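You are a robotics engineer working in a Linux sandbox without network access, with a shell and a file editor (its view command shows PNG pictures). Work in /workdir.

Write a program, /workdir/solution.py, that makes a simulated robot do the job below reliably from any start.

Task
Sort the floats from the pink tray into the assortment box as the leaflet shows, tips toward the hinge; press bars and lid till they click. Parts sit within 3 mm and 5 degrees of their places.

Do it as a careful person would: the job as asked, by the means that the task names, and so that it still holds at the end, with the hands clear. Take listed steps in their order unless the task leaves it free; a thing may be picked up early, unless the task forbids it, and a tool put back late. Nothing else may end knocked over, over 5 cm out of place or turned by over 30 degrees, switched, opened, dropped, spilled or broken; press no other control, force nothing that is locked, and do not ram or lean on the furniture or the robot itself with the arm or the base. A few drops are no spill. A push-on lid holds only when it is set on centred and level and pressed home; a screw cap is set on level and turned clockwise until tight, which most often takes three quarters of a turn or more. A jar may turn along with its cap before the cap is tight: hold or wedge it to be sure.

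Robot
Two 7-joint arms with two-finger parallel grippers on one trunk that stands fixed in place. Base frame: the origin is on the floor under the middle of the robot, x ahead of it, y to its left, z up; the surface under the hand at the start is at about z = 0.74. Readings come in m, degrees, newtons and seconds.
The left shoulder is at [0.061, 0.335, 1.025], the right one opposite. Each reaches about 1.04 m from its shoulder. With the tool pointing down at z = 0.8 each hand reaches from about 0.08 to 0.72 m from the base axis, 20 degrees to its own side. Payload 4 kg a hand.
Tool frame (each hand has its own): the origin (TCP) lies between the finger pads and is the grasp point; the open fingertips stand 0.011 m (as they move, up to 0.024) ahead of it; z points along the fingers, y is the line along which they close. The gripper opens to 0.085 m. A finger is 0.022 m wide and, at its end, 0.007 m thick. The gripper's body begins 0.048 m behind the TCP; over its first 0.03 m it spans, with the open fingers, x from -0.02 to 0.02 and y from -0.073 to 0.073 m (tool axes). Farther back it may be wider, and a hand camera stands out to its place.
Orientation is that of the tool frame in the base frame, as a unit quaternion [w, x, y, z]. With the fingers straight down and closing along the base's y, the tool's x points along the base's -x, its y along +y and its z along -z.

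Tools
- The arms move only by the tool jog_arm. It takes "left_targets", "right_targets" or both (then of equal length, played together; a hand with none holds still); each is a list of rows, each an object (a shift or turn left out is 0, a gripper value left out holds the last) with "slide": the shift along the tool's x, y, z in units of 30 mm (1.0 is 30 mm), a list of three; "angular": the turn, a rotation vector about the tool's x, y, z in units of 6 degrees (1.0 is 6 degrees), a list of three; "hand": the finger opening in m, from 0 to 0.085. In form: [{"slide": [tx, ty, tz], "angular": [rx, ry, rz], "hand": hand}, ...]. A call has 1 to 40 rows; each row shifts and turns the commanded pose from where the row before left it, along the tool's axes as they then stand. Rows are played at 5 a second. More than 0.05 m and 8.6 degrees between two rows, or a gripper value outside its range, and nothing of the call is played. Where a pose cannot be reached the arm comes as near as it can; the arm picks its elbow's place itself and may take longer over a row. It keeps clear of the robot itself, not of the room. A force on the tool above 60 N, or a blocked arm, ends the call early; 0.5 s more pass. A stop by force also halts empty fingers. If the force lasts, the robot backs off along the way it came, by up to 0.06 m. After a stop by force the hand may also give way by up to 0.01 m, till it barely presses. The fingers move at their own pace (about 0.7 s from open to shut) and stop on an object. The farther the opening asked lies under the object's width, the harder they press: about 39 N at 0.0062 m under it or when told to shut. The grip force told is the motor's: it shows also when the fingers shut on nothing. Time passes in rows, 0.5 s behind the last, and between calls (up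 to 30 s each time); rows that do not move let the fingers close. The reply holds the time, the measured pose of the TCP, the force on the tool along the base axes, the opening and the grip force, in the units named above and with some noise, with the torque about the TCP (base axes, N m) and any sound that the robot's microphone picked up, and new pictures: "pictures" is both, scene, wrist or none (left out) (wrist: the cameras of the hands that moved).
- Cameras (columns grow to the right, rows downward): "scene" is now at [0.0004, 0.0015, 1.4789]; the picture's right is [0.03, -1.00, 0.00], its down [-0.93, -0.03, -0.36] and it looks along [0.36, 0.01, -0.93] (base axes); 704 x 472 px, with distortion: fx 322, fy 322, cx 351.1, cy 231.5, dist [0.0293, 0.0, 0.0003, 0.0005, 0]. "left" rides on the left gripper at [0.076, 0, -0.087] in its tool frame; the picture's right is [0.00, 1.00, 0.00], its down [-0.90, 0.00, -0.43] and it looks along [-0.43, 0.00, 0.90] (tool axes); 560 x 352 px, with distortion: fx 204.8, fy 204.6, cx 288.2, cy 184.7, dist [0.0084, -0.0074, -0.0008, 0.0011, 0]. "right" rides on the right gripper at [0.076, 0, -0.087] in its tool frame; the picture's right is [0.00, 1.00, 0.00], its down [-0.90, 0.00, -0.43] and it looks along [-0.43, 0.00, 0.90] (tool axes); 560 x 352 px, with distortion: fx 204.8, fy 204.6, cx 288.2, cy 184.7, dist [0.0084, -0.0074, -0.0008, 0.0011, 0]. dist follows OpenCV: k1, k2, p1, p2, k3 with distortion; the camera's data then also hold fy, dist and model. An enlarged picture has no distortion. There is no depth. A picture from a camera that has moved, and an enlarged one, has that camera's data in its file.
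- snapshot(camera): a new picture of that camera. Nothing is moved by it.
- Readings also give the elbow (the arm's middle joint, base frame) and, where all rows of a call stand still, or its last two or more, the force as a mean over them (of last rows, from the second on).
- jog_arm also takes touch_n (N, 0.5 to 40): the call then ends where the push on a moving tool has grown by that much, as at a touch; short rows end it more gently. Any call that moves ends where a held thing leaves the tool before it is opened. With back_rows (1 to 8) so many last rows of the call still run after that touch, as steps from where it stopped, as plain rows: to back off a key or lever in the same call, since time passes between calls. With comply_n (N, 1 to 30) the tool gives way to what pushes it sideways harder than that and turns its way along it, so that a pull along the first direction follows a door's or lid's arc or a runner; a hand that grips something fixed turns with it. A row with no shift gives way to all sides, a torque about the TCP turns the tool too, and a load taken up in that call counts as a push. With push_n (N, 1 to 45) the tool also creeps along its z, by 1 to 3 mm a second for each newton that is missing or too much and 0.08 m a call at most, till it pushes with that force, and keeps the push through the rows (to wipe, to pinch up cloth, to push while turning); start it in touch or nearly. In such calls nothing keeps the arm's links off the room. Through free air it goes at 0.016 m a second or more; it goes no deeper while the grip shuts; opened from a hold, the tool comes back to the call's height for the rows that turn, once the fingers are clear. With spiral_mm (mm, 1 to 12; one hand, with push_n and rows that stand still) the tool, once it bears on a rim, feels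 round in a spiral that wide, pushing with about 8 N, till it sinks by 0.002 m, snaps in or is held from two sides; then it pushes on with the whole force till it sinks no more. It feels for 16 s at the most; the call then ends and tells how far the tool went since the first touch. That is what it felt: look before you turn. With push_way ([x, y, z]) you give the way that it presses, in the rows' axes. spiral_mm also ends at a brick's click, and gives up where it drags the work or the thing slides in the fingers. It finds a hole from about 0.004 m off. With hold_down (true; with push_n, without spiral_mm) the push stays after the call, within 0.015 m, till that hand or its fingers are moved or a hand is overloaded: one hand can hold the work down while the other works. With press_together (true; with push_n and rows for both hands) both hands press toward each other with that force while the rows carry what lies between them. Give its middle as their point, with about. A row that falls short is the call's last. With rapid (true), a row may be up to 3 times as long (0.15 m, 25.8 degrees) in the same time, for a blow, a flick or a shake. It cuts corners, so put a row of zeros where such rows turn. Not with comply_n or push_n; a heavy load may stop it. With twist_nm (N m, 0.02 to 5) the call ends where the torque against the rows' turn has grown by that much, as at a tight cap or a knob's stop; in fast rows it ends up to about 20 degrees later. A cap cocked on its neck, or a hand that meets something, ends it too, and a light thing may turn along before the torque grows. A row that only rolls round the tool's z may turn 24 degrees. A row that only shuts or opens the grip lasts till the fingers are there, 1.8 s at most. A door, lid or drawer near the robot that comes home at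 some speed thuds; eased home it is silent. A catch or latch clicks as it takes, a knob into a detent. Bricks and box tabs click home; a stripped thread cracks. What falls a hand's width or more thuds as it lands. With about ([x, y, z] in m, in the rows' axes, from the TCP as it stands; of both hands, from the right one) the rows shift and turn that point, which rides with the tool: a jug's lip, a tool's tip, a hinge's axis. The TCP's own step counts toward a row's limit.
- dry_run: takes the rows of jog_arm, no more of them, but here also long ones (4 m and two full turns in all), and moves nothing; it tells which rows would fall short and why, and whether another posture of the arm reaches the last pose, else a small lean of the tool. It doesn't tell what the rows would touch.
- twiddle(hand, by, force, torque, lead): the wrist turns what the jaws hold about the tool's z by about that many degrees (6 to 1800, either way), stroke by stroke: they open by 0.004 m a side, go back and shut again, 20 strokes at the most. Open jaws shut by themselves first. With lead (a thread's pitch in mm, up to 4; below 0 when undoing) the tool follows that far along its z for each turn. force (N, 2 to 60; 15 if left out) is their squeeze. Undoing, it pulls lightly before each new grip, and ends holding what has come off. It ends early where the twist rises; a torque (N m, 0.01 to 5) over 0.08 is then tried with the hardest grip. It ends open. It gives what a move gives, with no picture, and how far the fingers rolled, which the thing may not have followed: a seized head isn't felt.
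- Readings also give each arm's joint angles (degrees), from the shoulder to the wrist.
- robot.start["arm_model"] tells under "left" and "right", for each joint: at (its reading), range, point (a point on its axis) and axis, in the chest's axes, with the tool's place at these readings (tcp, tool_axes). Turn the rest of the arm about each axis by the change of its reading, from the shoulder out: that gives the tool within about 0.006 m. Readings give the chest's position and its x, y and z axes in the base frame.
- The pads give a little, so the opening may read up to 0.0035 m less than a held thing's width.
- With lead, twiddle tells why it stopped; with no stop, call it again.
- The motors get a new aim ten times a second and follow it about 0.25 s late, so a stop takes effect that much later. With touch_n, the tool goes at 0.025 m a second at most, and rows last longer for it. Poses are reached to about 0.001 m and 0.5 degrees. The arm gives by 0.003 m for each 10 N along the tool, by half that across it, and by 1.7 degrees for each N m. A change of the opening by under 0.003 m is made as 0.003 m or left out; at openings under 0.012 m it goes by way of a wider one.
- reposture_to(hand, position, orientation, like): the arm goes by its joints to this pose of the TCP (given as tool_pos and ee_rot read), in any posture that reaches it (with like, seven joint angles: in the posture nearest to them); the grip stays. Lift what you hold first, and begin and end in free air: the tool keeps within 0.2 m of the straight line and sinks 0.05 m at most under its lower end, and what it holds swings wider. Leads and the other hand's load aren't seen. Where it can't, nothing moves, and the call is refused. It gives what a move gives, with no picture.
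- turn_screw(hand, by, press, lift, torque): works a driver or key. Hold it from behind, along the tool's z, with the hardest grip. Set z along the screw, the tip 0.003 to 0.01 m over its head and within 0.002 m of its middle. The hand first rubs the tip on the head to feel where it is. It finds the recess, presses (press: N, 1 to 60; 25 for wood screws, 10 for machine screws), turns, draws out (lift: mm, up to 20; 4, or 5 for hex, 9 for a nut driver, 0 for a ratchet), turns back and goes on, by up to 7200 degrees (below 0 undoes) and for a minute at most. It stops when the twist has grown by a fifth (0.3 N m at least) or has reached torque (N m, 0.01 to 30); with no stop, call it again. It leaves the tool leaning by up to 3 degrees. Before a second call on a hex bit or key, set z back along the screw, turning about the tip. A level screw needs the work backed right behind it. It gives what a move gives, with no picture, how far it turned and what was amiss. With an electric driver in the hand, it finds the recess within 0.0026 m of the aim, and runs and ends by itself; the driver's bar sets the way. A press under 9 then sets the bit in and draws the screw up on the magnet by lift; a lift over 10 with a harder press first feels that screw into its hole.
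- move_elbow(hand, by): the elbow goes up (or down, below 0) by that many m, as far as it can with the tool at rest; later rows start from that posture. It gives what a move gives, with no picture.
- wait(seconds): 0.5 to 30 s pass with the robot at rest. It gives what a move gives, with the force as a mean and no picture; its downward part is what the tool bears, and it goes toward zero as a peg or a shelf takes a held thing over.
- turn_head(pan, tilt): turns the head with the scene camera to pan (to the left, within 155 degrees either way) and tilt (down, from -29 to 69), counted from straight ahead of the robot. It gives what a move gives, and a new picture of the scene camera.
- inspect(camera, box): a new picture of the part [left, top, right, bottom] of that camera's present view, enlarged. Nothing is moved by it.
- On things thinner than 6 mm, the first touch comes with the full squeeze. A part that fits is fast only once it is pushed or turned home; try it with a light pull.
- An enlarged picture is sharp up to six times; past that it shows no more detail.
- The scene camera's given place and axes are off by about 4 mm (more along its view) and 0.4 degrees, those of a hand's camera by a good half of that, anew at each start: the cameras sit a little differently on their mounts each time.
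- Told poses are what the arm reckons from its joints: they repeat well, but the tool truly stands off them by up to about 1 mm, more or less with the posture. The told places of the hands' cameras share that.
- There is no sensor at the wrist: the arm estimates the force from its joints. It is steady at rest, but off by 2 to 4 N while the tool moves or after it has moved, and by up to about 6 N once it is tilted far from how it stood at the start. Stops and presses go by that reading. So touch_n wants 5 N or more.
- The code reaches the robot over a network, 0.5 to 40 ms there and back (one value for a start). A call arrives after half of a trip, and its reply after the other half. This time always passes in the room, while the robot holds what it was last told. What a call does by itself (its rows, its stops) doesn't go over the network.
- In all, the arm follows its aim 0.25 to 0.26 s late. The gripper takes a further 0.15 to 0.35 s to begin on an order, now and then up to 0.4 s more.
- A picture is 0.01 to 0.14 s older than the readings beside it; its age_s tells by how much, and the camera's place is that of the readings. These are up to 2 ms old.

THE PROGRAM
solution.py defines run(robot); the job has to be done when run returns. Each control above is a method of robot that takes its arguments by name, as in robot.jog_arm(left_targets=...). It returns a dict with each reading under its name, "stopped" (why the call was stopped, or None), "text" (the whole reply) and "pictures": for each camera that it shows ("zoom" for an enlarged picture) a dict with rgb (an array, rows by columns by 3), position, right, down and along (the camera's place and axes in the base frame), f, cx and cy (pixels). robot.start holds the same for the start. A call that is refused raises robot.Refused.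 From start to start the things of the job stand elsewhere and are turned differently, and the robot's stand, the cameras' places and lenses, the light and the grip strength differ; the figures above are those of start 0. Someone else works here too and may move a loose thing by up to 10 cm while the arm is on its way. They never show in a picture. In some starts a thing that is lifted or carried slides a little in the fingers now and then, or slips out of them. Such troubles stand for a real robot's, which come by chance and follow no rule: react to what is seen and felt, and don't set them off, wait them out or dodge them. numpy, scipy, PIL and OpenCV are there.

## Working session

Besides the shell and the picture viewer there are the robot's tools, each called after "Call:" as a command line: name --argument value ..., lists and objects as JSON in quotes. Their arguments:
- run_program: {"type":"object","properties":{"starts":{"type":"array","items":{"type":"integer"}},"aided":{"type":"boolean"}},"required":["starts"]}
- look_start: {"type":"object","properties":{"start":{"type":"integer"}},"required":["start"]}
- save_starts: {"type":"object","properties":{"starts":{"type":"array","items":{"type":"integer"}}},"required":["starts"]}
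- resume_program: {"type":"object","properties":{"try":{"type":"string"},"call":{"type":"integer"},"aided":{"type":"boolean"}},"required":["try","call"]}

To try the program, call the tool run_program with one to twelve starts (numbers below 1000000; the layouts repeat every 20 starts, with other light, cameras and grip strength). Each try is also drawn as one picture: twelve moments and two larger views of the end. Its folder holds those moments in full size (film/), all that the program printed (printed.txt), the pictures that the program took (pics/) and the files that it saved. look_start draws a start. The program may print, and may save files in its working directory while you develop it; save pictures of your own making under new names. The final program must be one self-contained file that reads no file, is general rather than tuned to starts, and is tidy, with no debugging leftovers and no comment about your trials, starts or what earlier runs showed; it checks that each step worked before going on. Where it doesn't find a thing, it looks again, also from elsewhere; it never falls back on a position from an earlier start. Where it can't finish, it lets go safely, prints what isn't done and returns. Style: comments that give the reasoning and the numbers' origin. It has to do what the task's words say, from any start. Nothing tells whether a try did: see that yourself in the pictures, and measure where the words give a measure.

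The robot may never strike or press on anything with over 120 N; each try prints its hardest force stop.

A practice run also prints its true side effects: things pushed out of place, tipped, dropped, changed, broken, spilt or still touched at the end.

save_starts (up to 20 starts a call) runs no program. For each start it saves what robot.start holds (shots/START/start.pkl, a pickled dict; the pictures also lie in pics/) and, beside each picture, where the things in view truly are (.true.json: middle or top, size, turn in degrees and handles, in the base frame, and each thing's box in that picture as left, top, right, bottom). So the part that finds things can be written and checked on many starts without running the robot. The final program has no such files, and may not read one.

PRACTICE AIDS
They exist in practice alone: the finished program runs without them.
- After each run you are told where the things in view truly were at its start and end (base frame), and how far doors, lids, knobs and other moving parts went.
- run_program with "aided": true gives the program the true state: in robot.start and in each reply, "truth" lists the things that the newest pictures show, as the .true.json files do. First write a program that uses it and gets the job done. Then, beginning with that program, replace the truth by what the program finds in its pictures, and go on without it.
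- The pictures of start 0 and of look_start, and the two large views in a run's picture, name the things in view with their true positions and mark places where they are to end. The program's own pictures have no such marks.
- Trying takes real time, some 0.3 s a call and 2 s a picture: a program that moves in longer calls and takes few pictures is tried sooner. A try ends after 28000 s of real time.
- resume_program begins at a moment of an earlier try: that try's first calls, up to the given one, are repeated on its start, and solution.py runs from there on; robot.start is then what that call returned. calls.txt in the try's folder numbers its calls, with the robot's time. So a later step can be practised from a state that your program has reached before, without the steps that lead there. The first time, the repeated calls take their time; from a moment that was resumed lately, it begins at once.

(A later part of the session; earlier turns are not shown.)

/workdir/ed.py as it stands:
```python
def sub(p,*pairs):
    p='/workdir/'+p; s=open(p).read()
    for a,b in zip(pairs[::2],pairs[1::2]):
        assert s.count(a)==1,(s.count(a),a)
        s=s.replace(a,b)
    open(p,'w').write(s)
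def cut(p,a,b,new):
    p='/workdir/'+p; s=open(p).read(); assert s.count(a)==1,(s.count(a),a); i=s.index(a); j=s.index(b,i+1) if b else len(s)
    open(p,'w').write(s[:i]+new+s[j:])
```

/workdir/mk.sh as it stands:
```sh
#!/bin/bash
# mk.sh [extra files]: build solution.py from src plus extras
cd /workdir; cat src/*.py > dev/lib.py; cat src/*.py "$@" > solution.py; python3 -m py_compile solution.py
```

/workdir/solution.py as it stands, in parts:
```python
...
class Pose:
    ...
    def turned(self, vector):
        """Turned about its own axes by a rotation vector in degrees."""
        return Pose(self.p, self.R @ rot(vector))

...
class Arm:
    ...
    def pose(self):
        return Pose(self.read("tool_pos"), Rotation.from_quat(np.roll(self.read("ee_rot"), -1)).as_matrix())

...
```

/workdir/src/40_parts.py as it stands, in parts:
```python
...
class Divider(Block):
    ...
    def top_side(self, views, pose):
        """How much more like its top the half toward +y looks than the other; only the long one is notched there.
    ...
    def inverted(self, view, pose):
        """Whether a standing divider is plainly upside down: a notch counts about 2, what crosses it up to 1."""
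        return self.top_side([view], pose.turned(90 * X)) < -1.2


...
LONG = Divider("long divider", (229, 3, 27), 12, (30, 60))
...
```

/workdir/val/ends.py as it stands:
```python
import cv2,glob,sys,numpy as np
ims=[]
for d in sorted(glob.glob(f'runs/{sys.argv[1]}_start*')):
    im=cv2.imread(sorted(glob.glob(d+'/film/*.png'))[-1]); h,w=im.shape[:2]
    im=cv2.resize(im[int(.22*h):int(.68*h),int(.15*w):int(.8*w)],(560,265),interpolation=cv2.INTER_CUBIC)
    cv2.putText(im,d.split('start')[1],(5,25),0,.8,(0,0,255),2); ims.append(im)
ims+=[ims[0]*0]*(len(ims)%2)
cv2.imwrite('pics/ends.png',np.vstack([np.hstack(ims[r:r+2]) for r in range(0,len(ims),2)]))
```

```bash
cd /workdir && python3 - <<'E'
from ed import *
sub('src/40_parts.py','''        """Whether a standing divider is plainly upside down: a notch counts about 2, what crosses it up to 1."""
        return self.top_side([view], pose.turned(90 * X)) < -1.2
''','''        """Whether a standing divider is plainly upside down.

        A notch counts 1.2 to 5; where the long one crosses the short one, that may count up to 1.1.
        """
        return self.top_side([view], pose.turned(90 * X)) < (-0.7 if self is LONG else -1.3)
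''')
E
./mk.sh && awk 'length>120' solution.py; wc -l solution.py; md5sum solution.py; cp solution.py old/solution_candidate_062.py; cp -r src old/src_062; grep -nE "truth|open\(|pickle|imwrite|TODO|debug" solution.py; python3 -m pyflakes solution.py 2>&1 | head; sed -n 1,30p solution.py
```

```text
1899 solution.py
ce2fa1f8ea3ae97734a364b8899c0113  solution.py
python3.13: No module named pyflakes
"""Fills the float assortment box as its leaflet shows, and shuts it.

The order is the leaflet's: long divider, short divider, three floats each of wood, pink, lime and orange
with their tips toward the hinge, four keeper bars, lid. The head finds things roughly; a hand's camera
measures each part again before it is taken, and both part and box again before it is set down. Each step
is checked by the fingers' gap, by touch, by a click or by a picture, and is repeated if it failed.

Lengths are in metres and angles in degrees, unless told otherwise.
"""

from collections import Counter, namedtuple
from contextlib import suppress
from functools import cache, partial
from itertools import product

import cv2
import numpy as np
from scipy.ndimage import black_tophat, gaussian_filter1d
from scipy.spatial.transform import Rotation

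MM = 1e-3
X, Y, Z = np.eye(3)
TABLE = 0.74


# ---------------------------------------------------------------- poses

def rot(vector):
    """Rotation matrix of a rotation vector in degrees."""
    return cv2.Rodrigues(np.radians(np.asarray(vector, float)))[0]
```

Call:
run_program --starts '[260,261,262,263,264,265,266,267,268,269]'

```text
start 260: the program ran to its end; ended at 1023 s after 591 calls; force stops 0; side effects: none; picture: runs/062_start260/film.png
truly, at the start (base frame, m): assortment box middle [0.377, 0.094, 0.757], turned -88.0 degrees; big wooden float middle [0.523, 0.282, 0.751], turned -7.0 degrees; big wooden float middle [0.523, 0.393, 0.751], turned 13.0 degrees; big wooden float middle [0.351, 0.282, 0.751], turned -169.0 degrees; big pink float middle [0.523, 0.338, 0.75], turned 170.0 degrees; big pink float middle [0.523, 0.447, 0.75], turned -7.0 degrees; big pink float middle [0.351, 0.338, 0.75], turned 7.0 degrees; big lime float middle [0.438, 0.447, 0.751], turned 177.0 degrees; big lime float middle [0.352, 0.392, 0.751], turned 178.0 degrees; big lime float middle [0.35, 0.448, 0.751], turned -16.0 degrees; big orange float middle [0.435, 0.393, 0.753], turned -3.0 degrees; big orange float middle [0.435, 0.283, 0.753], turned -13.0 degrees; big orange float middle [0.435, 0.337, 0.753], turned 14.0 degrees; long divider middle [0.422, -0.095, 0.761], turned 0.0 degrees; short divider middle [0.422, -0.135, 0.761], turned 0.0 degrees; keeper bar middle [0.4, -0.334, 0.746], turned -176.0 degrees
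truly, at the end (base frame, m): assortment box middle [0.382, 0.092, 0.757], turned -88.0 degrees; big wooden float middle [0.421, 0.121, 0.75], turned 4.0 degrees; big wooden float middle [0.417, 0.182, 0.75], turned 2.0 degrees; big wooden float middle [0.419, 0.151, 0.75], turned 3.0 degrees; big pink float middle [0.421, 0.067, 0.749], turned 3.0 degrees; big pink float middle [0.422, 0.036, 0.749], turned 3.0 degrees; big pink float middle [0.424, 0.003, 0.749], turned 3.0 degrees; big lime float middle [0.336, 0.148, 0.75], turned 3.0 degrees; big lime float middle [0.337, 0.117, 0.75], turned 2.0 degrees; big lime float middle [0.335, 0.18, 0.75], turned 3.0 degrees; big orange float middle [0.342, 0.064, 0.752], turned 2.0 degrees; big orange float middle [0.343, 0.002, 0.752], turned 2.0 degrees; big orange float middle [0.342, 0.032, 0.752], turned 2.0 degrees; long divider middle [0.383, 0.091, 0.756], turned 92.0 degrees; short divider middle [0.384, 0.092, 0.756], turned 2.0 degrees; keeper bar middle [0.355, 0.149, 0.763], turned 92.0 degrees
The box is filled and shut.

start 261: the program ran to its end; ended at 980 s after 589 calls; force stops 0; side effects: none; picture: runs/062_start261/film.png
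truly, at the start (base frame, m): assortment box middle [0.488, 0.04, 0.757], turned -82.0 degrees; big wooden float middle [0.623, 0.233, 0.751], turned -7.0 degrees; big wooden float middle [0.623, 0.343, 0.751], turned 13.0 degrees; big wooden float middle [0.45, 0.233, 0.751], turned -169.0 degrees; big pink float middle [0.623, 0.288, 0.75], turned 170.0 degrees; big pink float middle [0.623, 0.398, 0.75], turned -7.0 degrees; big pink float middle [0.451, 0.288, 0.75], turned 7.0 degrees; big lime float middle [0.538, 0.398, 0.751], turned 177.0 degrees; big lime float middle [0.452, 0.343, 0.751], turned 178.0 degrees; big lime float middle [0.45, 0.398, 0.751], turned -16.0 degrees; big orange float middle [0.535, 0.343, 0.753], turned -3.0 degrees; big orange float middle [0.535, 0.233, 0.753], turned -13.0 degrees; big orange float middle [0.535, 0.287, 0.753], turned 14.0 degrees; long divider middle [0.518, -0.147, 0.761], turned 1.0 degrees; short divider middle [0.519, -0.187, 0.761], turned 1.0 degrees; keeper bar middle [0.454, -0.247, 0.754], turned 1.0 degrees
truly, at the end (base frame, m): assortment box middle [0.495, 0.044, 0.757], turned -83.0 degrees; big wooden float middle [0.527, 0.107, 0.75], turned 6.0 degrees; big wooden float middle [0.521, 0.139, 0.75], turned 7.0 degrees; big wooden float middle [0.529, 0.076, 0.75], turned 7.0 degrees; big pink float middle [0.535, 0.022, 0.749], turned 7.0 degrees; big pink float middle [0.539, -0.008, 0.749], turned 7.0 degrees; big pink float middle [0.544, -0.041, 0.749], turned 7.0 degrees; big lime float middle [0.443, 0.096, 0.75], turned 9.0 degrees; big lime float middle [0.448, 0.065, 0.75], turned 7.0 degrees; big lime float middle [0.439, 0.128, 0.75], turned 8.0 degrees; big orange float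 middle [0.457, 0.012, 0.752], turned 5.0 degrees; big orange float middle [0.463, -0.049, 0.752], turned 9.0 degrees; big orange float middle [0.46, -0.019, 0.752], turned 7.0 degrees; long divider middle [0.495, 0.044, 0.756], turned -83.0 degrees; short divider middle [0.496, 0.044, 0.756], turned 7.0 degrees; keeper bar middle [0.549, 0.11, 0.763], turned -83.0 degrees
The box is filled and shut.

start 262: the program ran to its end; ended at 1148 s after 646 calls; force stops 0; side effects: none; picture: runs/062_start262/film.png
truly, at the start (base frame, m): assortment box middle [0.472, 0.11, 0.757], turned 9.0 degrees; big wooden float middle [0.573, 0.282, 0.751], turned -7.0 degrees; big wooden float middle [0.573, 0.393, 0.751], turned 13.0 degrees; big wooden float middle [0.401, 0.282, 0.751], turned -169.0 degrees; big pink float middle [0.573, 0.338, 0.75], turned 170.0 degrees; big pink float middle [0.573, 0.447, 0.75], turned -7.0 degrees; big pink float middle [0.401, 0.338, 0.75], turned 7.0 degrees; big lime float middle [0.488, 0.447, 0.751], turned 177.0 degrees; big lime float middle [0.402, 0.392, 0.751], turned 178.0 degrees; big lime float middle [0.4, 0.448, 0.751], turned -16.0 degrees; big orange float middle [0.485, 0.393, 0.753], turned -3.0 degrees; big orange float middle [0.485, 0.283, 0.753], turned -13.0 degrees; big orange float middle [0.485, 0.337, 0.753], turned 14.0 degrees; long divider middle [0.472, -0.095, 0.761], turned 0.0 degrees; short divider middle [0.472, -0.135, 0.761], turned 0.0 degrees; keeper bar middle [0.417, -0.394, 0.746], turned 83.0 degrees
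truly, at the end (base frame, m): assortment box middle [0.479, 0.115, 0.757], turned 9.0 degrees; big wooden float middle [0.446, 0.149, 0.75], turned 100.0 degrees; big wooden float middle [0.383, 0.14, 0.75], turned 100.0 degrees; big wooden float middle [0.415, 0.145, 0.75], turned 99.0 degrees; big pink float middle [0.499, 0.157, 0.749], turned 99.0 degrees; big pink float middle [0.53, 0.161, 0.749], turned 99.0 degrees; big pink float middle [0.562, 0.166, 0.749], turned 98.0 degrees; big lime float middle [0.458, 0.068, 0.75], turned 99.0 degrees; big lime float middle [0.427, 0.064, 0.75], turned 98.0 degrees; big lime float middle [0.396, 0.057, 0.75], turned 99.0 degrees; big orange float middle [0.511, 0.078, 0.752], turned 98.0 degrees; big orange float middle [0.542, 0.082, 0.752], turned 101.0 degrees; big orange float middle [0.573, 0.088, 0.752], turned 97.0 degrees; long divider middle [0.479, 0.116, 0.756], turned -171.0 degrees; short divider middle [0.479, 0.116, 0.756], turned 99.0 degrees; keeper bar middle [0.411, 0.167, 0.763], turned 9.0 degrees
Trying again: the keeper bar is no longer where it was.
The box is filled and shut.

start 263: the program ran to its end; ended at 970 s after 570 calls; force stops 0; side effects: none; picture: runs/062_start263/film.png
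truly, at the start (base frame, m): assortment box middle [0.392, 0.093, 0.757], turned -86.0 degrees; big wooden float middle [0.523, 0.282, 0.751], turned -7.0 degrees; big wooden float middle [0.523, 0.393, 0.751], turned 13.0 degrees; big wooden float middle [0.351, 0.282, 0.751], turned -169.0 degrees; big pink float middle [0.523, 0.338, 0.75], turned 170.0 degrees; big pink float middle [0.523, 0.447, 0.75], turned -7.0 degrees; big pink float middle [0.351, 0.338, 0.75], turned 7.0 degrees; big lime float middle [0.438, 0.447, 0.751], turned 177.0 degrees; big lime float middle [0.352, 0.392, 0.751], turned 178.0 degrees; big lime float middle [0.35, 0.448, 0.751], turned -16.0 degrees; big orange float middle [0.435, 0.393, 0.753], turned -3.0 degrees; big orange float middle [0.435, 0.283, 0.753], turned -13.0 degrees; big orange float middle [0.435, 0.337, 0.753], turned 14.0 degrees; long divider middle [0.422, -0.095, 0.761], turned 0.0 degrees; short divider middle [0.422, -0.135, 0.761], turned 0.0 degrees; keeper bar middle [0.357, -0.195, 0.754], turned 0.0 degrees
truly, at the end (base frame, m): assortment box middle [0.396, 0.089, 0.757], turned -86.0 degrees; big wooden float middle [0.43, 0.149, 0.75], turned 5.0 degrees; big wooden float middle [0.427, 0.18, 0.75], turned 4.0 degrees; big wooden float middle [0.432, 0.118, 0.75], turned 3.0 degrees; big pink float middle [0.434, 0.063, 0.749], turned 4.0 degrees; big pink float middle [0.439, 0.001, 0.749], turned 3.0 degrees; big pink float middle [0.437, 0.032, 0.749], turned 3.0 degrees; big lime float middle [0.347, 0.143, 0.75], turned 4.0 degrees; big lime float middle [0.35, 0.113, 0.75], turned 3.0 degrees; big lime float middle [0.345, 0.176, 0.75], turned 4.0 degrees; big orange float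 middle [0.356, 0.026, 0.752], turned 1.0 degrees; big orange float middle [0.355, 0.059, 0.752], turned 5.0 degrees; big orange float middle [0.36, -0.003, 0.752], turned 5.0 degrees; long divider middle [0.396, 0.089, 0.756], turned 94.0 degrees; short divider middle [0.397, 0.089, 0.756], turned 4.0 degrees; keeper bar middle [0.454, 0.152, 0.763], turned -86.0 degrees
The box is filled and shut.

start 264: the program ran to its end; ended at 932 s after 567 calls; force stops 0; side effects: none; picture: runs/062_start264/film.png
truly, at the start (base frame, m): assortment box middle [0.483, 0.02, 0.757], turned -94.0 degrees; big wooden float middle [0.623, 0.232, 0.751], turned -7.0 degrees; big wooden float middle [0.623, 0.343, 0.751], turned 13.0 degrees; big wooden float middle [0.451, 0.232, 0.751], turned -169.0 degrees; big pink float middle [0.623, 0.288, 0.75], turned 170.0 degrees; big pink float middle [0.623, 0.397, 0.75], turned -7.0 degrees; big pink float middle [0.451, 0.288, 0.75], turned 7.0 degrees; big lime float middle [0.538, 0.397, 0.751], turned 177.0 degrees; big lime float middle [0.452, 0.342, 0.751], turned 178.0 degrees; big lime float middle [0.45, 0.398, 0.751], turned -16.0 degrees; big orange float middle [0.546, 0.341, 0.753], turned -26.0 degrees; big orange float middle [0.535, 0.233, 0.753], turned -13.0 degrees; big orange float middle [0.535, 0.287, 0.753], turned 14.0 degrees; long divider middle [0.522, -0.145, 0.761], turned 0.0 degrees; short divider middle [0.522, -0.185, 0.761], turned 0.0 degrees; keeper bar middle [0.424, -0.3, 0.754], turned -94.0 degrees
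truly, at the end (base frame, m): assortment box middle [0.488, 0.028, 0.757], turned -94.0 degrees; big wooden float middle [0.53, 0.084, 0.75], turned -5.0 degrees; big wooden float middle [0.533, 0.115, 0.75], turned -2.0 degrees; big wooden float middle [0.529, 0.052, 0.75], turned -4.0 degrees; big pink float middle [0.523, -0.002, 0.749], turned -4.0 degrees; big pink float middle [0.523, -0.034, 0.749], turned -4.0 degrees; big pink float middle [0.519, -0.065, 0.749], turned -4.0 degrees; big lime float middle [0.448, 0.088, 0.75], turned -4.0 degrees; big lime float middle [0.446, 0.057, 0.75], turned -3.0 degrees; big lime float middle [0.45, 0.121, 0.75], turned -3.0 degrees; big orange float middle [0.439, -0.058, 0.752], turned -4.0 degrees; big orange float middle [0.444, 0.004, 0.752], turned -3.0 degrees; big orange float middle [0.442, -0.027, 0.752], turned -6.0 degrees; long divider middle [0.488, 0.028, 0.756], turned -94.0 degrees; short divider middle [0.489, 0.028, 0.756], turned -4.0 degrees; keeper bar middle [0.545, -0.035, 0.763], turned -94.0 degrees
The box is filled and shut.

start 265: the program ran to its end; ended at 1076 s after 629 calls; force stops 0; side effects: none; picture: runs/062_start265/film.png
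truly, at the start (base frame, m): assortment box middle [0.433, 0.043, 0.757], turned -91.0 degrees; big wooden float middle [0.572, 0.233, 0.751], turned -5.0 degrees; big wooden float middle [0.569, 0.343, 0.751], turned 14.0 degrees; big wooden float middle [0.399, 0.228, 0.751], turned -168.0 degrees; big pink float middle [0.57, 0.288, 0.75], turned 172.0 degrees; big pink float middle [0.568, 0.398, 0.75], turned -5.0 degrees; big pink float middle [0.399, 0.284, 0.75], turned 8.0 degrees; big lime float middle [0.482, 0.396, 0.751], turned 179.0 degrees; big lime float middle [0.398, 0.339, 0.751], turned 179.0 degrees; big lime float middle [0.395, 0.394, 0.751], turned -14.0 degrees; big orange float middle [0.481, 0.341, 0.753], turned -2.0 degrees; big orange float middle [0.484, 0.231, 0.753], turned -11.0 degrees; big orange float middle [0.483, 0.285, 0.753], turned 16.0 degrees; long divider middle [0.472, -0.145, 0.761], turned 0.0 degrees; short divider middle [0.472, -0.185, 0.761], turned 0.0 degrees; keeper bar middle [0.528, -0.423, 0.746], turned -1.0 degrees
truly, at the end (base frame, m): assortment box middle [0.439, 0.051, 0.757], turned -90.0 degrees; big wooden float middle [0.478, 0.077, 0.75], turned 0.0 degrees; big wooden float middle [0.477, 0.141, 0.75], turned 0.0 degrees; big wooden float middle [0.478, 0.109, 0.75], turned 1.0 degrees; big pink float middle [0.477, 0.024, 0.749], turned 0.0 degrees; big pink float middle [0.476, -0.008, 0.749], turned -1.0 degrees; big pink float middle [0.476, -0.038, 0.749], turned 0.0 degrees; big lime float middle [0.395, 0.108, 0.75], turned 1.0 degrees; big lime float middle [0.395, 0.077, 0.75], turned 0.0 degrees; big lime float middle [0.393, 0.141, 0.75], turned -2.0 degrees; big orange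 float middle [0.397, -0.008, 0.752], turned -2.0 degrees; big orange float middle [0.397, 0.024, 0.752], turned 0.0 degrees; big orange float middle [0.396, -0.038, 0.752], turned 0.0 degrees; long divider middle [0.439, 0.051, 0.756], turned -90.0 degrees; short divider middle [0.439, 0.051, 0.756], turned 0.0 degrees; keeper bar middle [0.501, -0.008, 0.763], turned -90.0 degrees
Trying again: the keeper bar is no longer where it was.
The box is filled and shut.

start 266: the program ran to its end; ended at 1143 s after 666 calls; force stops 0; side effects: none; picture: runs/062_start266/film.png
truly, at the start (base frame, m): assortment box middle [0.439, 0.011, 0.757], turned -7.0 degrees; big wooden float middle [0.517, 0.226, 0.751], turned -12.0 degrees; big wooden float middle [0.527, 0.336, 0.751], turned 7.0 degrees; big wooden float middle [0.344, 0.243, 0.751], turned -175.0 degrees; big pink float middle [0.521, 0.281, 0.75], turned 165.0 degrees; big pink float middle [0.532, 0.39, 0.75], turned -12.0 degrees; big pink float middle [0.351, 0.298, 0.75], turned 1.0 degrees; big lime float middle [0.447, 0.399, 0.751], turned 172.0 degrees; big lime float middle [0.356, 0.352, 0.751], turned 172.0 degrees; big lime float middle [0.36, 0.407, 0.751], turned -21.0 degrees; big orange float middle [0.439, 0.344, 0.753], turned -9.0 degrees; big orange float middle [0.429, 0.235, 0.753], turned -19.0 degrees; big orange float middle [0.452, 0.282, 0.753], turned -48.0 degrees; long divider middle [0.422, -0.145, 0.761], turned 0.0 degrees; short divider middle [0.422, -0.185, 0.761], turned 0.0 degrees; keeper bar middle [0.519, -0.433, 0.746], turned -32.0 degrees
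truly, at the end (base frame, m): assortment box middle [0.442, 0.015, 0.757], turned -8.0 degrees; big wooden float middle [0.389, 0.061, 0.75], turned 82.0 degrees; big wooden float middle [0.357, 0.066, 0.75], turned 82.0 degrees; big wooden float middle [0.42, 0.056, 0.75], turned 82.0 degrees; big pink float middle [0.474, 0.05, 0.749], turned 83.0 degrees; big pink float middle [0.536, 0.04, 0.749], turned 82.0 degrees; big pink float middle [0.505, 0.044, 0.749], turned 82.0 degrees; big lime float middle [0.378, -0.021, 0.75], turned 83.0 degrees; big lime float middle [0.409, -0.026, 0.75], turned 82.0 degrees; big lime float middle [0.347, -0.017, 0.75], turned 82.0 degrees; big orange float middle [0.523, -0.039, 0.752], turned 84.0 degrees; big orange float middle [0.493, -0.035, 0.752], turned 84.0 degrees; big orange float middle [0.462, -0.032, 0.752], turned 83.0 degrees; long divider middle [0.441, 0.015, 0.756], turned -8.0 degrees; short divider middle [0.441, 0.016, 0.756], turned 82.0 degrees; keeper bar middle [0.38, -0.002, 0.763], turned 172.0 degrees
Trying again: the short divider has slipped from the fingers.
The box is filled and shut.

start 267: the program ran to its end; ended at 1102 s after 628 calls; force stops 0; side effects: none; picture: runs/062_start267/film.png
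truly, at the start (base frame, m): assortment box middle [0.502, 0.029, 0.757], turned -84.0 degrees; big wooden float middle [0.623, 0.232, 0.751], turned -7.0 degrees; big wooden float middle [0.623, 0.343, 0.751], turned 13.0 degrees; big wooden float middle [0.451, 0.232, 0.751], turned -169.0 degrees; big pink float middle [0.623, 0.288, 0.75], turned 170.0 degrees; big pink float middle [0.623, 0.397, 0.75], turned -7.0 degrees; big pink float middle [0.451, 0.288, 0.75], turned 7.0 degrees; big lime float middle [0.538, 0.397, 0.751], turned 177.0 degrees; big lime float middle [0.452, 0.342, 0.751], turned 178.0 degrees; big lime float middle [0.45, 0.398, 0.751], turned -16.0 degrees; big orange float middle [0.535, 0.343, 0.753], turned -3.0 degrees; big orange float middle [0.535, 0.233, 0.753], turned -13.0 degrees; big orange float middle [0.535, 0.287, 0.753], turned 14.0 degrees; long divider middle [0.522, -0.145, 0.761], turned 0.0 degrees; short divider middle [0.522, -0.185, 0.761], turned 0.0 degrees; keeper bar middle [0.671, -0.33, 0.746], turned 94.0 degrees
truly, at the end (base frame, m): assortment box middle [0.509, 0.029, 0.757], turned -85.0 degrees; big wooden float middle [0.545, 0.059, 0.75], turned 6.0 degrees; big wooden float middle [0.54, 0.122, 0.75], turned 4.0 degrees; big wooden float middle [0.543, 0.092, 0.75], turned 7.0 degrees; big pink float middle [0.549, 0.006, 0.749], turned 4.0 degrees; big pink float middle [0.552, -0.026, 0.749], turned 5.0 degrees; big pink float middle [0.554, -0.057, 0.749], turned 6.0 degrees; big lime float middle [0.461, 0.083, 0.75], turned 6.0 degrees; big lime float middle [0.464, 0.052, 0.75], turned 6.0 degrees; big lime float middle [0.457, 0.115, 0.75], turned 6.0 degrees; big orange float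 middle [0.472, -0.032, 0.752], turned 6.0 degrees; big orange float middle [0.468, -0.002, 0.752], turned 3.0 degrees; big orange float middle [0.476, -0.063, 0.752], turned 6.0 degrees; long divider middle [0.51, 0.03, 0.756], turned 95.0 degrees; short divider middle [0.51, 0.029, 0.757], turned 5.0 degrees; keeper bar middle [0.49, -0.031, 0.763], turned -85.0 degrees
Trying again: the fingers have not caught the keeper bar.
Trying again: there was no room to take the keeper bar.
The box is filled and shut.

start 268: the program ran to its end; ended at 897 s after 529 calls; force stops 0; side effects: none; picture: runs/062_start268/film.png
truly, at the start (base frame, m): assortment box middle [0.419, -0.03, 0.757], turned -91.0 degrees; big wooden float middle [0.563, 0.177, 0.751], turned -10.0 degrees; big wooden float middle [0.569, 0.287, 0.751], turned 9.0 degrees; big wooden float middle [0.39, 0.187, 0.751], turned -172.0 degrees; big pink float middle [0.565, 0.232, 0.75], turned 167.0 degrees; big pink float middle [0.572, 0.342, 0.75], turned -10.0 degrees; big pink float middle [0.394, 0.242, 0.75], turned 4.0 degrees; big lime float middle [0.487, 0.347, 0.751], turned 174.0 degrees; big lime float middle [0.398, 0.297, 0.751], turned 174.0 degrees; big lime float middle [0.399, 0.352, 0.751], turned -19.0 degrees; big orange float middle [0.481, 0.292, 0.753], turned -6.0 degrees; big orange float middle [0.475, 0.183, 0.753], turned -16.0 degrees; big orange float middle [0.481, 0.246, 0.753], turned -136.0 degrees; long divider middle [0.472, -0.195, 0.761], turned 0.0 degrees; short divider middle [0.472, -0.235, 0.761], turned 0.0 degrees; keeper bar middle [0.348, -0.262, 0.754], turned -84.0 degrees
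truly, at the end (base frame, m): assortment box middle [0.424, -0.024, 0.757], turned -91.0 degrees; big wooden float middle [0.464, 0.002, 0.75], turned -1.0 degrees; big wooden float middle [0.465, 0.064, 0.75], turned -2.0 degrees; big wooden float middle [0.465, 0.033, 0.75], turned -3.0 degrees; big pink float middle [0.462, -0.052, 0.749], turned -2.0 degrees; big pink float middle [0.46, -0.115, 0.749], turned -1.0 degrees; big pink float middle [0.461, -0.084, 0.749], turned -2.0 degrees; big lime float middle [0.381, 0.034, 0.75], turned 0.0 degrees; big lime float middle [0.381, 0.003, 0.75], turned -2.0 degrees; big lime float middle [0.382, 0.067, 0.75], turned -1.0 degrees; big orange float middle [0.381, -0.05, 0.752], turned -2.0 degrees; big orange float middle [0.38, -0.081, 0.752], turned 0.0 degrees; big orange float middle [0.379, -0.114, 0.752], turned -2.0 degrees; long divider middle [0.425, -0.023, 0.756], turned -91.0 degrees; short divider middle [0.425, -0.024, 0.756], turned -1.0 degrees; keeper bar middle [0.398, -0.082, 0.763], turned -91.0 degrees
The box is filled and shut.

start 269: the program ran to its end; ended at 1005 s after 589 calls; force stops 0; side effects: none; picture: runs/062_start269/film.png
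truly, at the start (base frame, m): assortment box middle [0.477, 0.037, 0.757], turned -87.0 degrees; big wooden float middle [0.614, 0.231, 0.751], turned -8.0 degrees; big wooden float middle [0.616, 0.341, 0.751], turned 12.0 degrees; big wooden float middle [0.441, 0.234, 0.751], turned -170.0 degrees; big pink float middle [0.614, 0.286, 0.75], turned 169.0 degrees; big pink float middle [0.617, 0.396, 0.75], turned -8.0 degrees; big pink float middle [0.443, 0.289, 0.75], turned 6.0 degrees; big lime float middle [0.531, 0.397, 0.751], turned 176.0 degrees; big lime float middle [0.444, 0.344, 0.751], turned 177.0 degrees; big lime float middle [0.444, 0.399, 0.751], turned -17.0 degrees; big orange float middle [0.528, 0.342, 0.753], turned -4.0 degrees; big orange float middle [0.526, 0.233, 0.753], turned -14.0 degrees; big orange float middle [0.527, 0.287, 0.753], turned 13.0 degrees; long divider middle [0.521, -0.14, 0.761], turned 0.0 degrees; short divider middle [0.521, -0.18, 0.761], turned 0.0 degrees; keeper bar middle [0.493, -0.371, 0.746], turned 108.0 degrees
truly, at the end (base frame, m): assortment box middle [0.484, 0.041, 0.757], turned -87.0 degrees; big wooden float middle [0.52, 0.101, 0.75], turned 4.0 degrees; big wooden float middle [0.518, 0.133, 0.75], turned 4.0 degrees; big wooden float middle [0.522, 0.069, 0.75], turned 4.0 degrees; big pink float middle [0.523, 0.015, 0.749], turned 2.0 degrees; big pink float middle [0.525, -0.016, 0.749], turned 3.0 degrees; big pink float middle [0.526, -0.048, 0.749], turned 3.0 degrees; big lime float middle [0.438, 0.065, 0.75], turned 3.0 degrees; big lime float middle [0.438, 0.096, 0.75], turned 3.0 degrees; big lime float middle [0.435, 0.128, 0.75], turned 4.0 degrees; big orange float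 middle [0.444, 0.012, 0.752], turned 0.0 degrees; big orange float middle [0.445, -0.052, 0.752], turned 1.0 degrees; big orange float middle [0.444, -0.019, 0.752], turned 1.0 degrees; long divider middle [0.485, 0.041, 0.756], turned -87.0 degrees; short divider middle [0.484, 0.041, 0.756], turned 3.0 degrees; keeper bar middle [0.549, -0.015, 0.763], turned 93.0 degrees
The box is filled and shut.
```

```bash
cd /workdir && cat val/m.py && head -2 val/052.txt && cat > val/062.txt <<'E'
260 382 92 -88 | 421 121 4, 417 182 2, 419 151 3 | 421 67 3, 422 36 3, 424 3 3 | 336 148 3, 337 117 2, 335 180 3 | 342 64 2, 343 2 2, 342 32 2 | 383 91 92 | 384 92 2 | 355 149 92
261 495 44 -83 | 527 107 6, 521 139 7, 529 76 7 | 535 22 7, 539 -8 7, 544 -41 7 | 443 96 9, 448 65 7, 439 128 8 | 457 12 5, 463 -49 9, 460 -19 7 | 495 44 -83 | 496 44 7 | 549 110 -83
262 479 115 9 | 446 149 100, 383 140 100, 415 145 99 | 499 157 99, 530 161 99, 562 166 98 | 458 68 99, 427 64 98, 396 57 99 | 511 78 98, 542 82 101, 573 88 97 | 479 116 -171 | 479 116 99 | 411 167 9
263 396 89 -86 | 430 149 5, 427 180 4, 432 118 3 | 434 63 4, 439 1 3, 437 32 3 | 347 143 4, 350 113 3, 345 176 4 | 356 26 1, 355 59 5, 360 -3 5 | 396 89 94 | 397 89 4 | 454 152 -86
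264 488 28 -94 | 530 84 -5, 533 115 -2, 529 52 -4 | 523 -2 -4, 523 -34 -4, 519 -65 -4 | 448 88 -4, 446 57 -3, 450 121 -3 | 439 -58 -4, 444 4 -3, 442 -27 -6 | 488 28 -94 | 489 28 -4 | 545 -35 -94
265 439 51 -90 | 478 77 0, 477 141 0, 478 109 1 | 477 24 0, 476 -8 -1, 476 -38 0 | 395 108 1, 395 77 0, 393 141 -2 | 397 -8 -2, 397 24 0, 396 -38 0 | 439 51 -90 | 439 51 0 | 501 -8 -90
266 442 15 -8 | 389 61 82, 357 66 82, 420 56 82 | 474 50 83, 536 40 82, 505 44 82 | 378 -21 83, 409 -26 82, 347 -17 82 | 523 -39 84, 493 -35 84, 462 -32 83 | 441 15 -8 | 441 16 82 | 380 -2 172
267 509 29 -85 | 545 59 6, 540 122 4, 543 92 7 | 549 6 4, 552 -26 5, 554 -57 6 | 461 83 6, 464 52 6, 457 115 6 | 472 -32 6, 468 -2 3, 476 -63 6 | 510 30 95 | 510 29 5 | 490 -31 -85
268 424 -24 -91 | 464 2 -1, 465 64 -2, 465 33 -3 | 462 -52 -2, 460 -115 -1, 461 -84 -2 | 381 34 0, 381 3 -2, 382 67 -1 | 381 -50 -2, 380 -81 0, 379 -114 -2 | 425 -23 -91 | 425 -24 -1 | 398 -82 -91
269 484 41 -87 | 520 101 4, 518 133 4, 522 69 4 | 523 15 2, 525 -16 3, 526 -48 3 | 438 65 3, 438 96 3, 435 128 4 | 444 12 0, 445 -52 1, 444 -19 1 | 485 41 -87 | 484 41 3 | 549 -15 93
E
python3 val/m.py val/062.txt; python3 val/ends.py 062
```

```text
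import sys; sys.path.insert(0,'dev')
from lib import *
for line in open(sys.argv[1]):
    g=line.split('|'); n,x,y,a=map(float,g[0].split()); box=level((x*MM,y*MM,0),a); out=[]; W=[0,0]
    for part,grp in zip(FLOATS+[LONG,SHORT,BAR],g[1:]):
        used=[]; es=[]
        for it in grp.split(','):
            x,y,a=map(float,it.split()); p=box.inv()@level((x*MM,y*MM,0),a)
            pl=min((q for q in PLACES if q.part is part),key=lambda q:norm((q.pose.p-p.p)[:2]))
            assert not any(pl is u for u in used); used.append(pl)
            es.append((norm((pl.pose.p-p.p)[:2])/MM, abs(wrap(p.yaw-pl.pose.yaw,360 if part in FLOATS else 180)), *((p.p-pl.pose.p)[:2]/MM)))
        e=np.array(es); k=e[:,0].argmax()
        out.append('%s %.1f(%+.1f,%+.1f)/%.0f'%(part.name[:4],e[k,0],e[k,2],e[k,3],e[:,1].max())); W=np.maximum(W,e[:,:2].max(0))
    print(int(n),'worst %.1f mm %.0f deg |'%tuple(W),' '.join(out))
250 463 12 -6 | 409 57 85, 378 60 84, 441 53 84 | 494 47 84, 524 43 84, 555 40 84 | 432 -29 84, 401 -26 85, 369 -22 84 | 485 -33 83, 549 -40 83, 516 -36 83 | 463 13 -6 | 463 13 84 | 528 68 174
251 325 74 -84 | 357 136 6, 354 168 5, 362 105 6 | 367 51 6, 369 20 7, 373 -10 7 | 276 126 5, 279 95 7, 272 158 5 | 293 -19 6, 290 12 6, 286 43 6 | 326 75 96 | 326 74 6 | 294 129 -84
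260 worst 2.1 mm 2 deg | wood 2.0(-0.9,+1.8)/2 pink 1.3(+0.7,+1.1)/1 lime 0.7(+0.7,-0.2)/1 oran 2.1(-0.2,+2.1)/0 long 1.4(+1.0,+1.0)/0 shor 2.0(+0.1,+2.0)/0 keep 0.6(+0.3,+0.5)/0
261 worst 1.6 mm 2 deg | wood 1.6(-1.4,-0.8)/1 pink 1.4(-1.3,-0.5)/0 lime 1.6(-0.4,-1.5)/2 oran 1.5(+0.4,+1.4)/2 long 0.0(+0.0,+0.0)/0 shor 1.0(+0.1,+1.0)/0 keep 0.9(-0.7,+0.6)/0
262 worst 2.0 mm 2 deg | wood 1.9(-1.2,+1.5)/1 pink 0.8(-0.7,-0.3)/1 lime 1.9(-1.1,+1.6)/1 oran 2.0(-1.1,+1.6)/2 long 1.0(+0.2,+1.0)/0 shor 1.0(+0.2,+1.0)/0 keep 1.2(-0.8,+0.9)/0
263 worst 2.5 mm 3 deg | wood 1.5(+1.1,-0.9)/1 pink 2.5(+1.8,-1.7)/1 lime 1.6(+1.0,-1.3)/1 oran 2.2(+1.8,-1.3)/3 long 0.0(+0.0,+0.0)/0 shor 1.0(+0.1,+1.0)/0 keep 1.3(-0.6,+1.2)/0
264 worst 1.8 mm 2 deg | wood 1.0(-0.1,+1.0)/2 pink 1.8(+1.2,+1.4)/0 lime 1.2(+1.2,-0.3)/1 oran 1.0(-0.2,+1.0)/2 long 0.0(+0.0,+0.0)/0 shor 1.0(-0.1,+1.0)/0 keep 0.7(+0.6,+0.2)/0
265 worst 2.2 mm 2 deg | wood 1.1(+0.8,+0.8)/1 pink 1.1(+0.8,-0.8)/1 lime 2.2(-0.3,-2.2)/2 oran 1.3(+0.7,+1.0)/2 long 0.0(+0.0,+0.0)/0 shor 0.0(+0.0,+0.0)/0 keep 1.2(+0.8,+0.9)/0
266 worst 2.2 mm 2 deg | wood 1.6(-1.5,+0.5)/0 pink 1.3(+0.1,+1.3)/1 lime 1.4(-0.2,-1.4)/1 oran 2.2(-2.0,+0.8)/2 long 1.0(-1.0,-0.1)/0 shor 1.4(-1.1,+0.9)/0 keep 0.8(-0.8,-0.0)/0
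267 worst 2.3 mm 2 deg | wood 1.9(-1.5,+1.2)/2 pink 0.5(-0.2,-0.5)/1 lime 1.0(-0.1,+1.0)/1 oran 2.3(-1.0,+2.1)/2 long 1.4(-0.9,+1.1)/0 shor 1.0(+0.1,+1.0)/0 keep 1.3(-0.1,+1.3)/0
268 worst 1.9 mm 2 deg | wood 1.9(+0.5,+1.8)/2 pink 1.1(+1.1,+0.2)/1 lime 1.0(+1.0,-0.2)/1 oran 1.1(+1.0,-0.4)/1 long 1.4(-1.0,+1.0)/0 shor 1.0(-0.0,+1.0)/0 keep 0.5(+0.2,+0.5)/0
269 worst 1.6 mm 3 deg | wood 1.4(+0.8,+1.2)/1 pink 1.4(+1.3,-0.5)/1 lime 1.2(+0.9,+0.8)/1 oran 1.6(+0.1,+1.6)/3 long 1.0(+0.1,+1.0)/0 shor 0.0(+0.0,+0.0)/0 keep 1.4(+1.1,+0.9)/0
```

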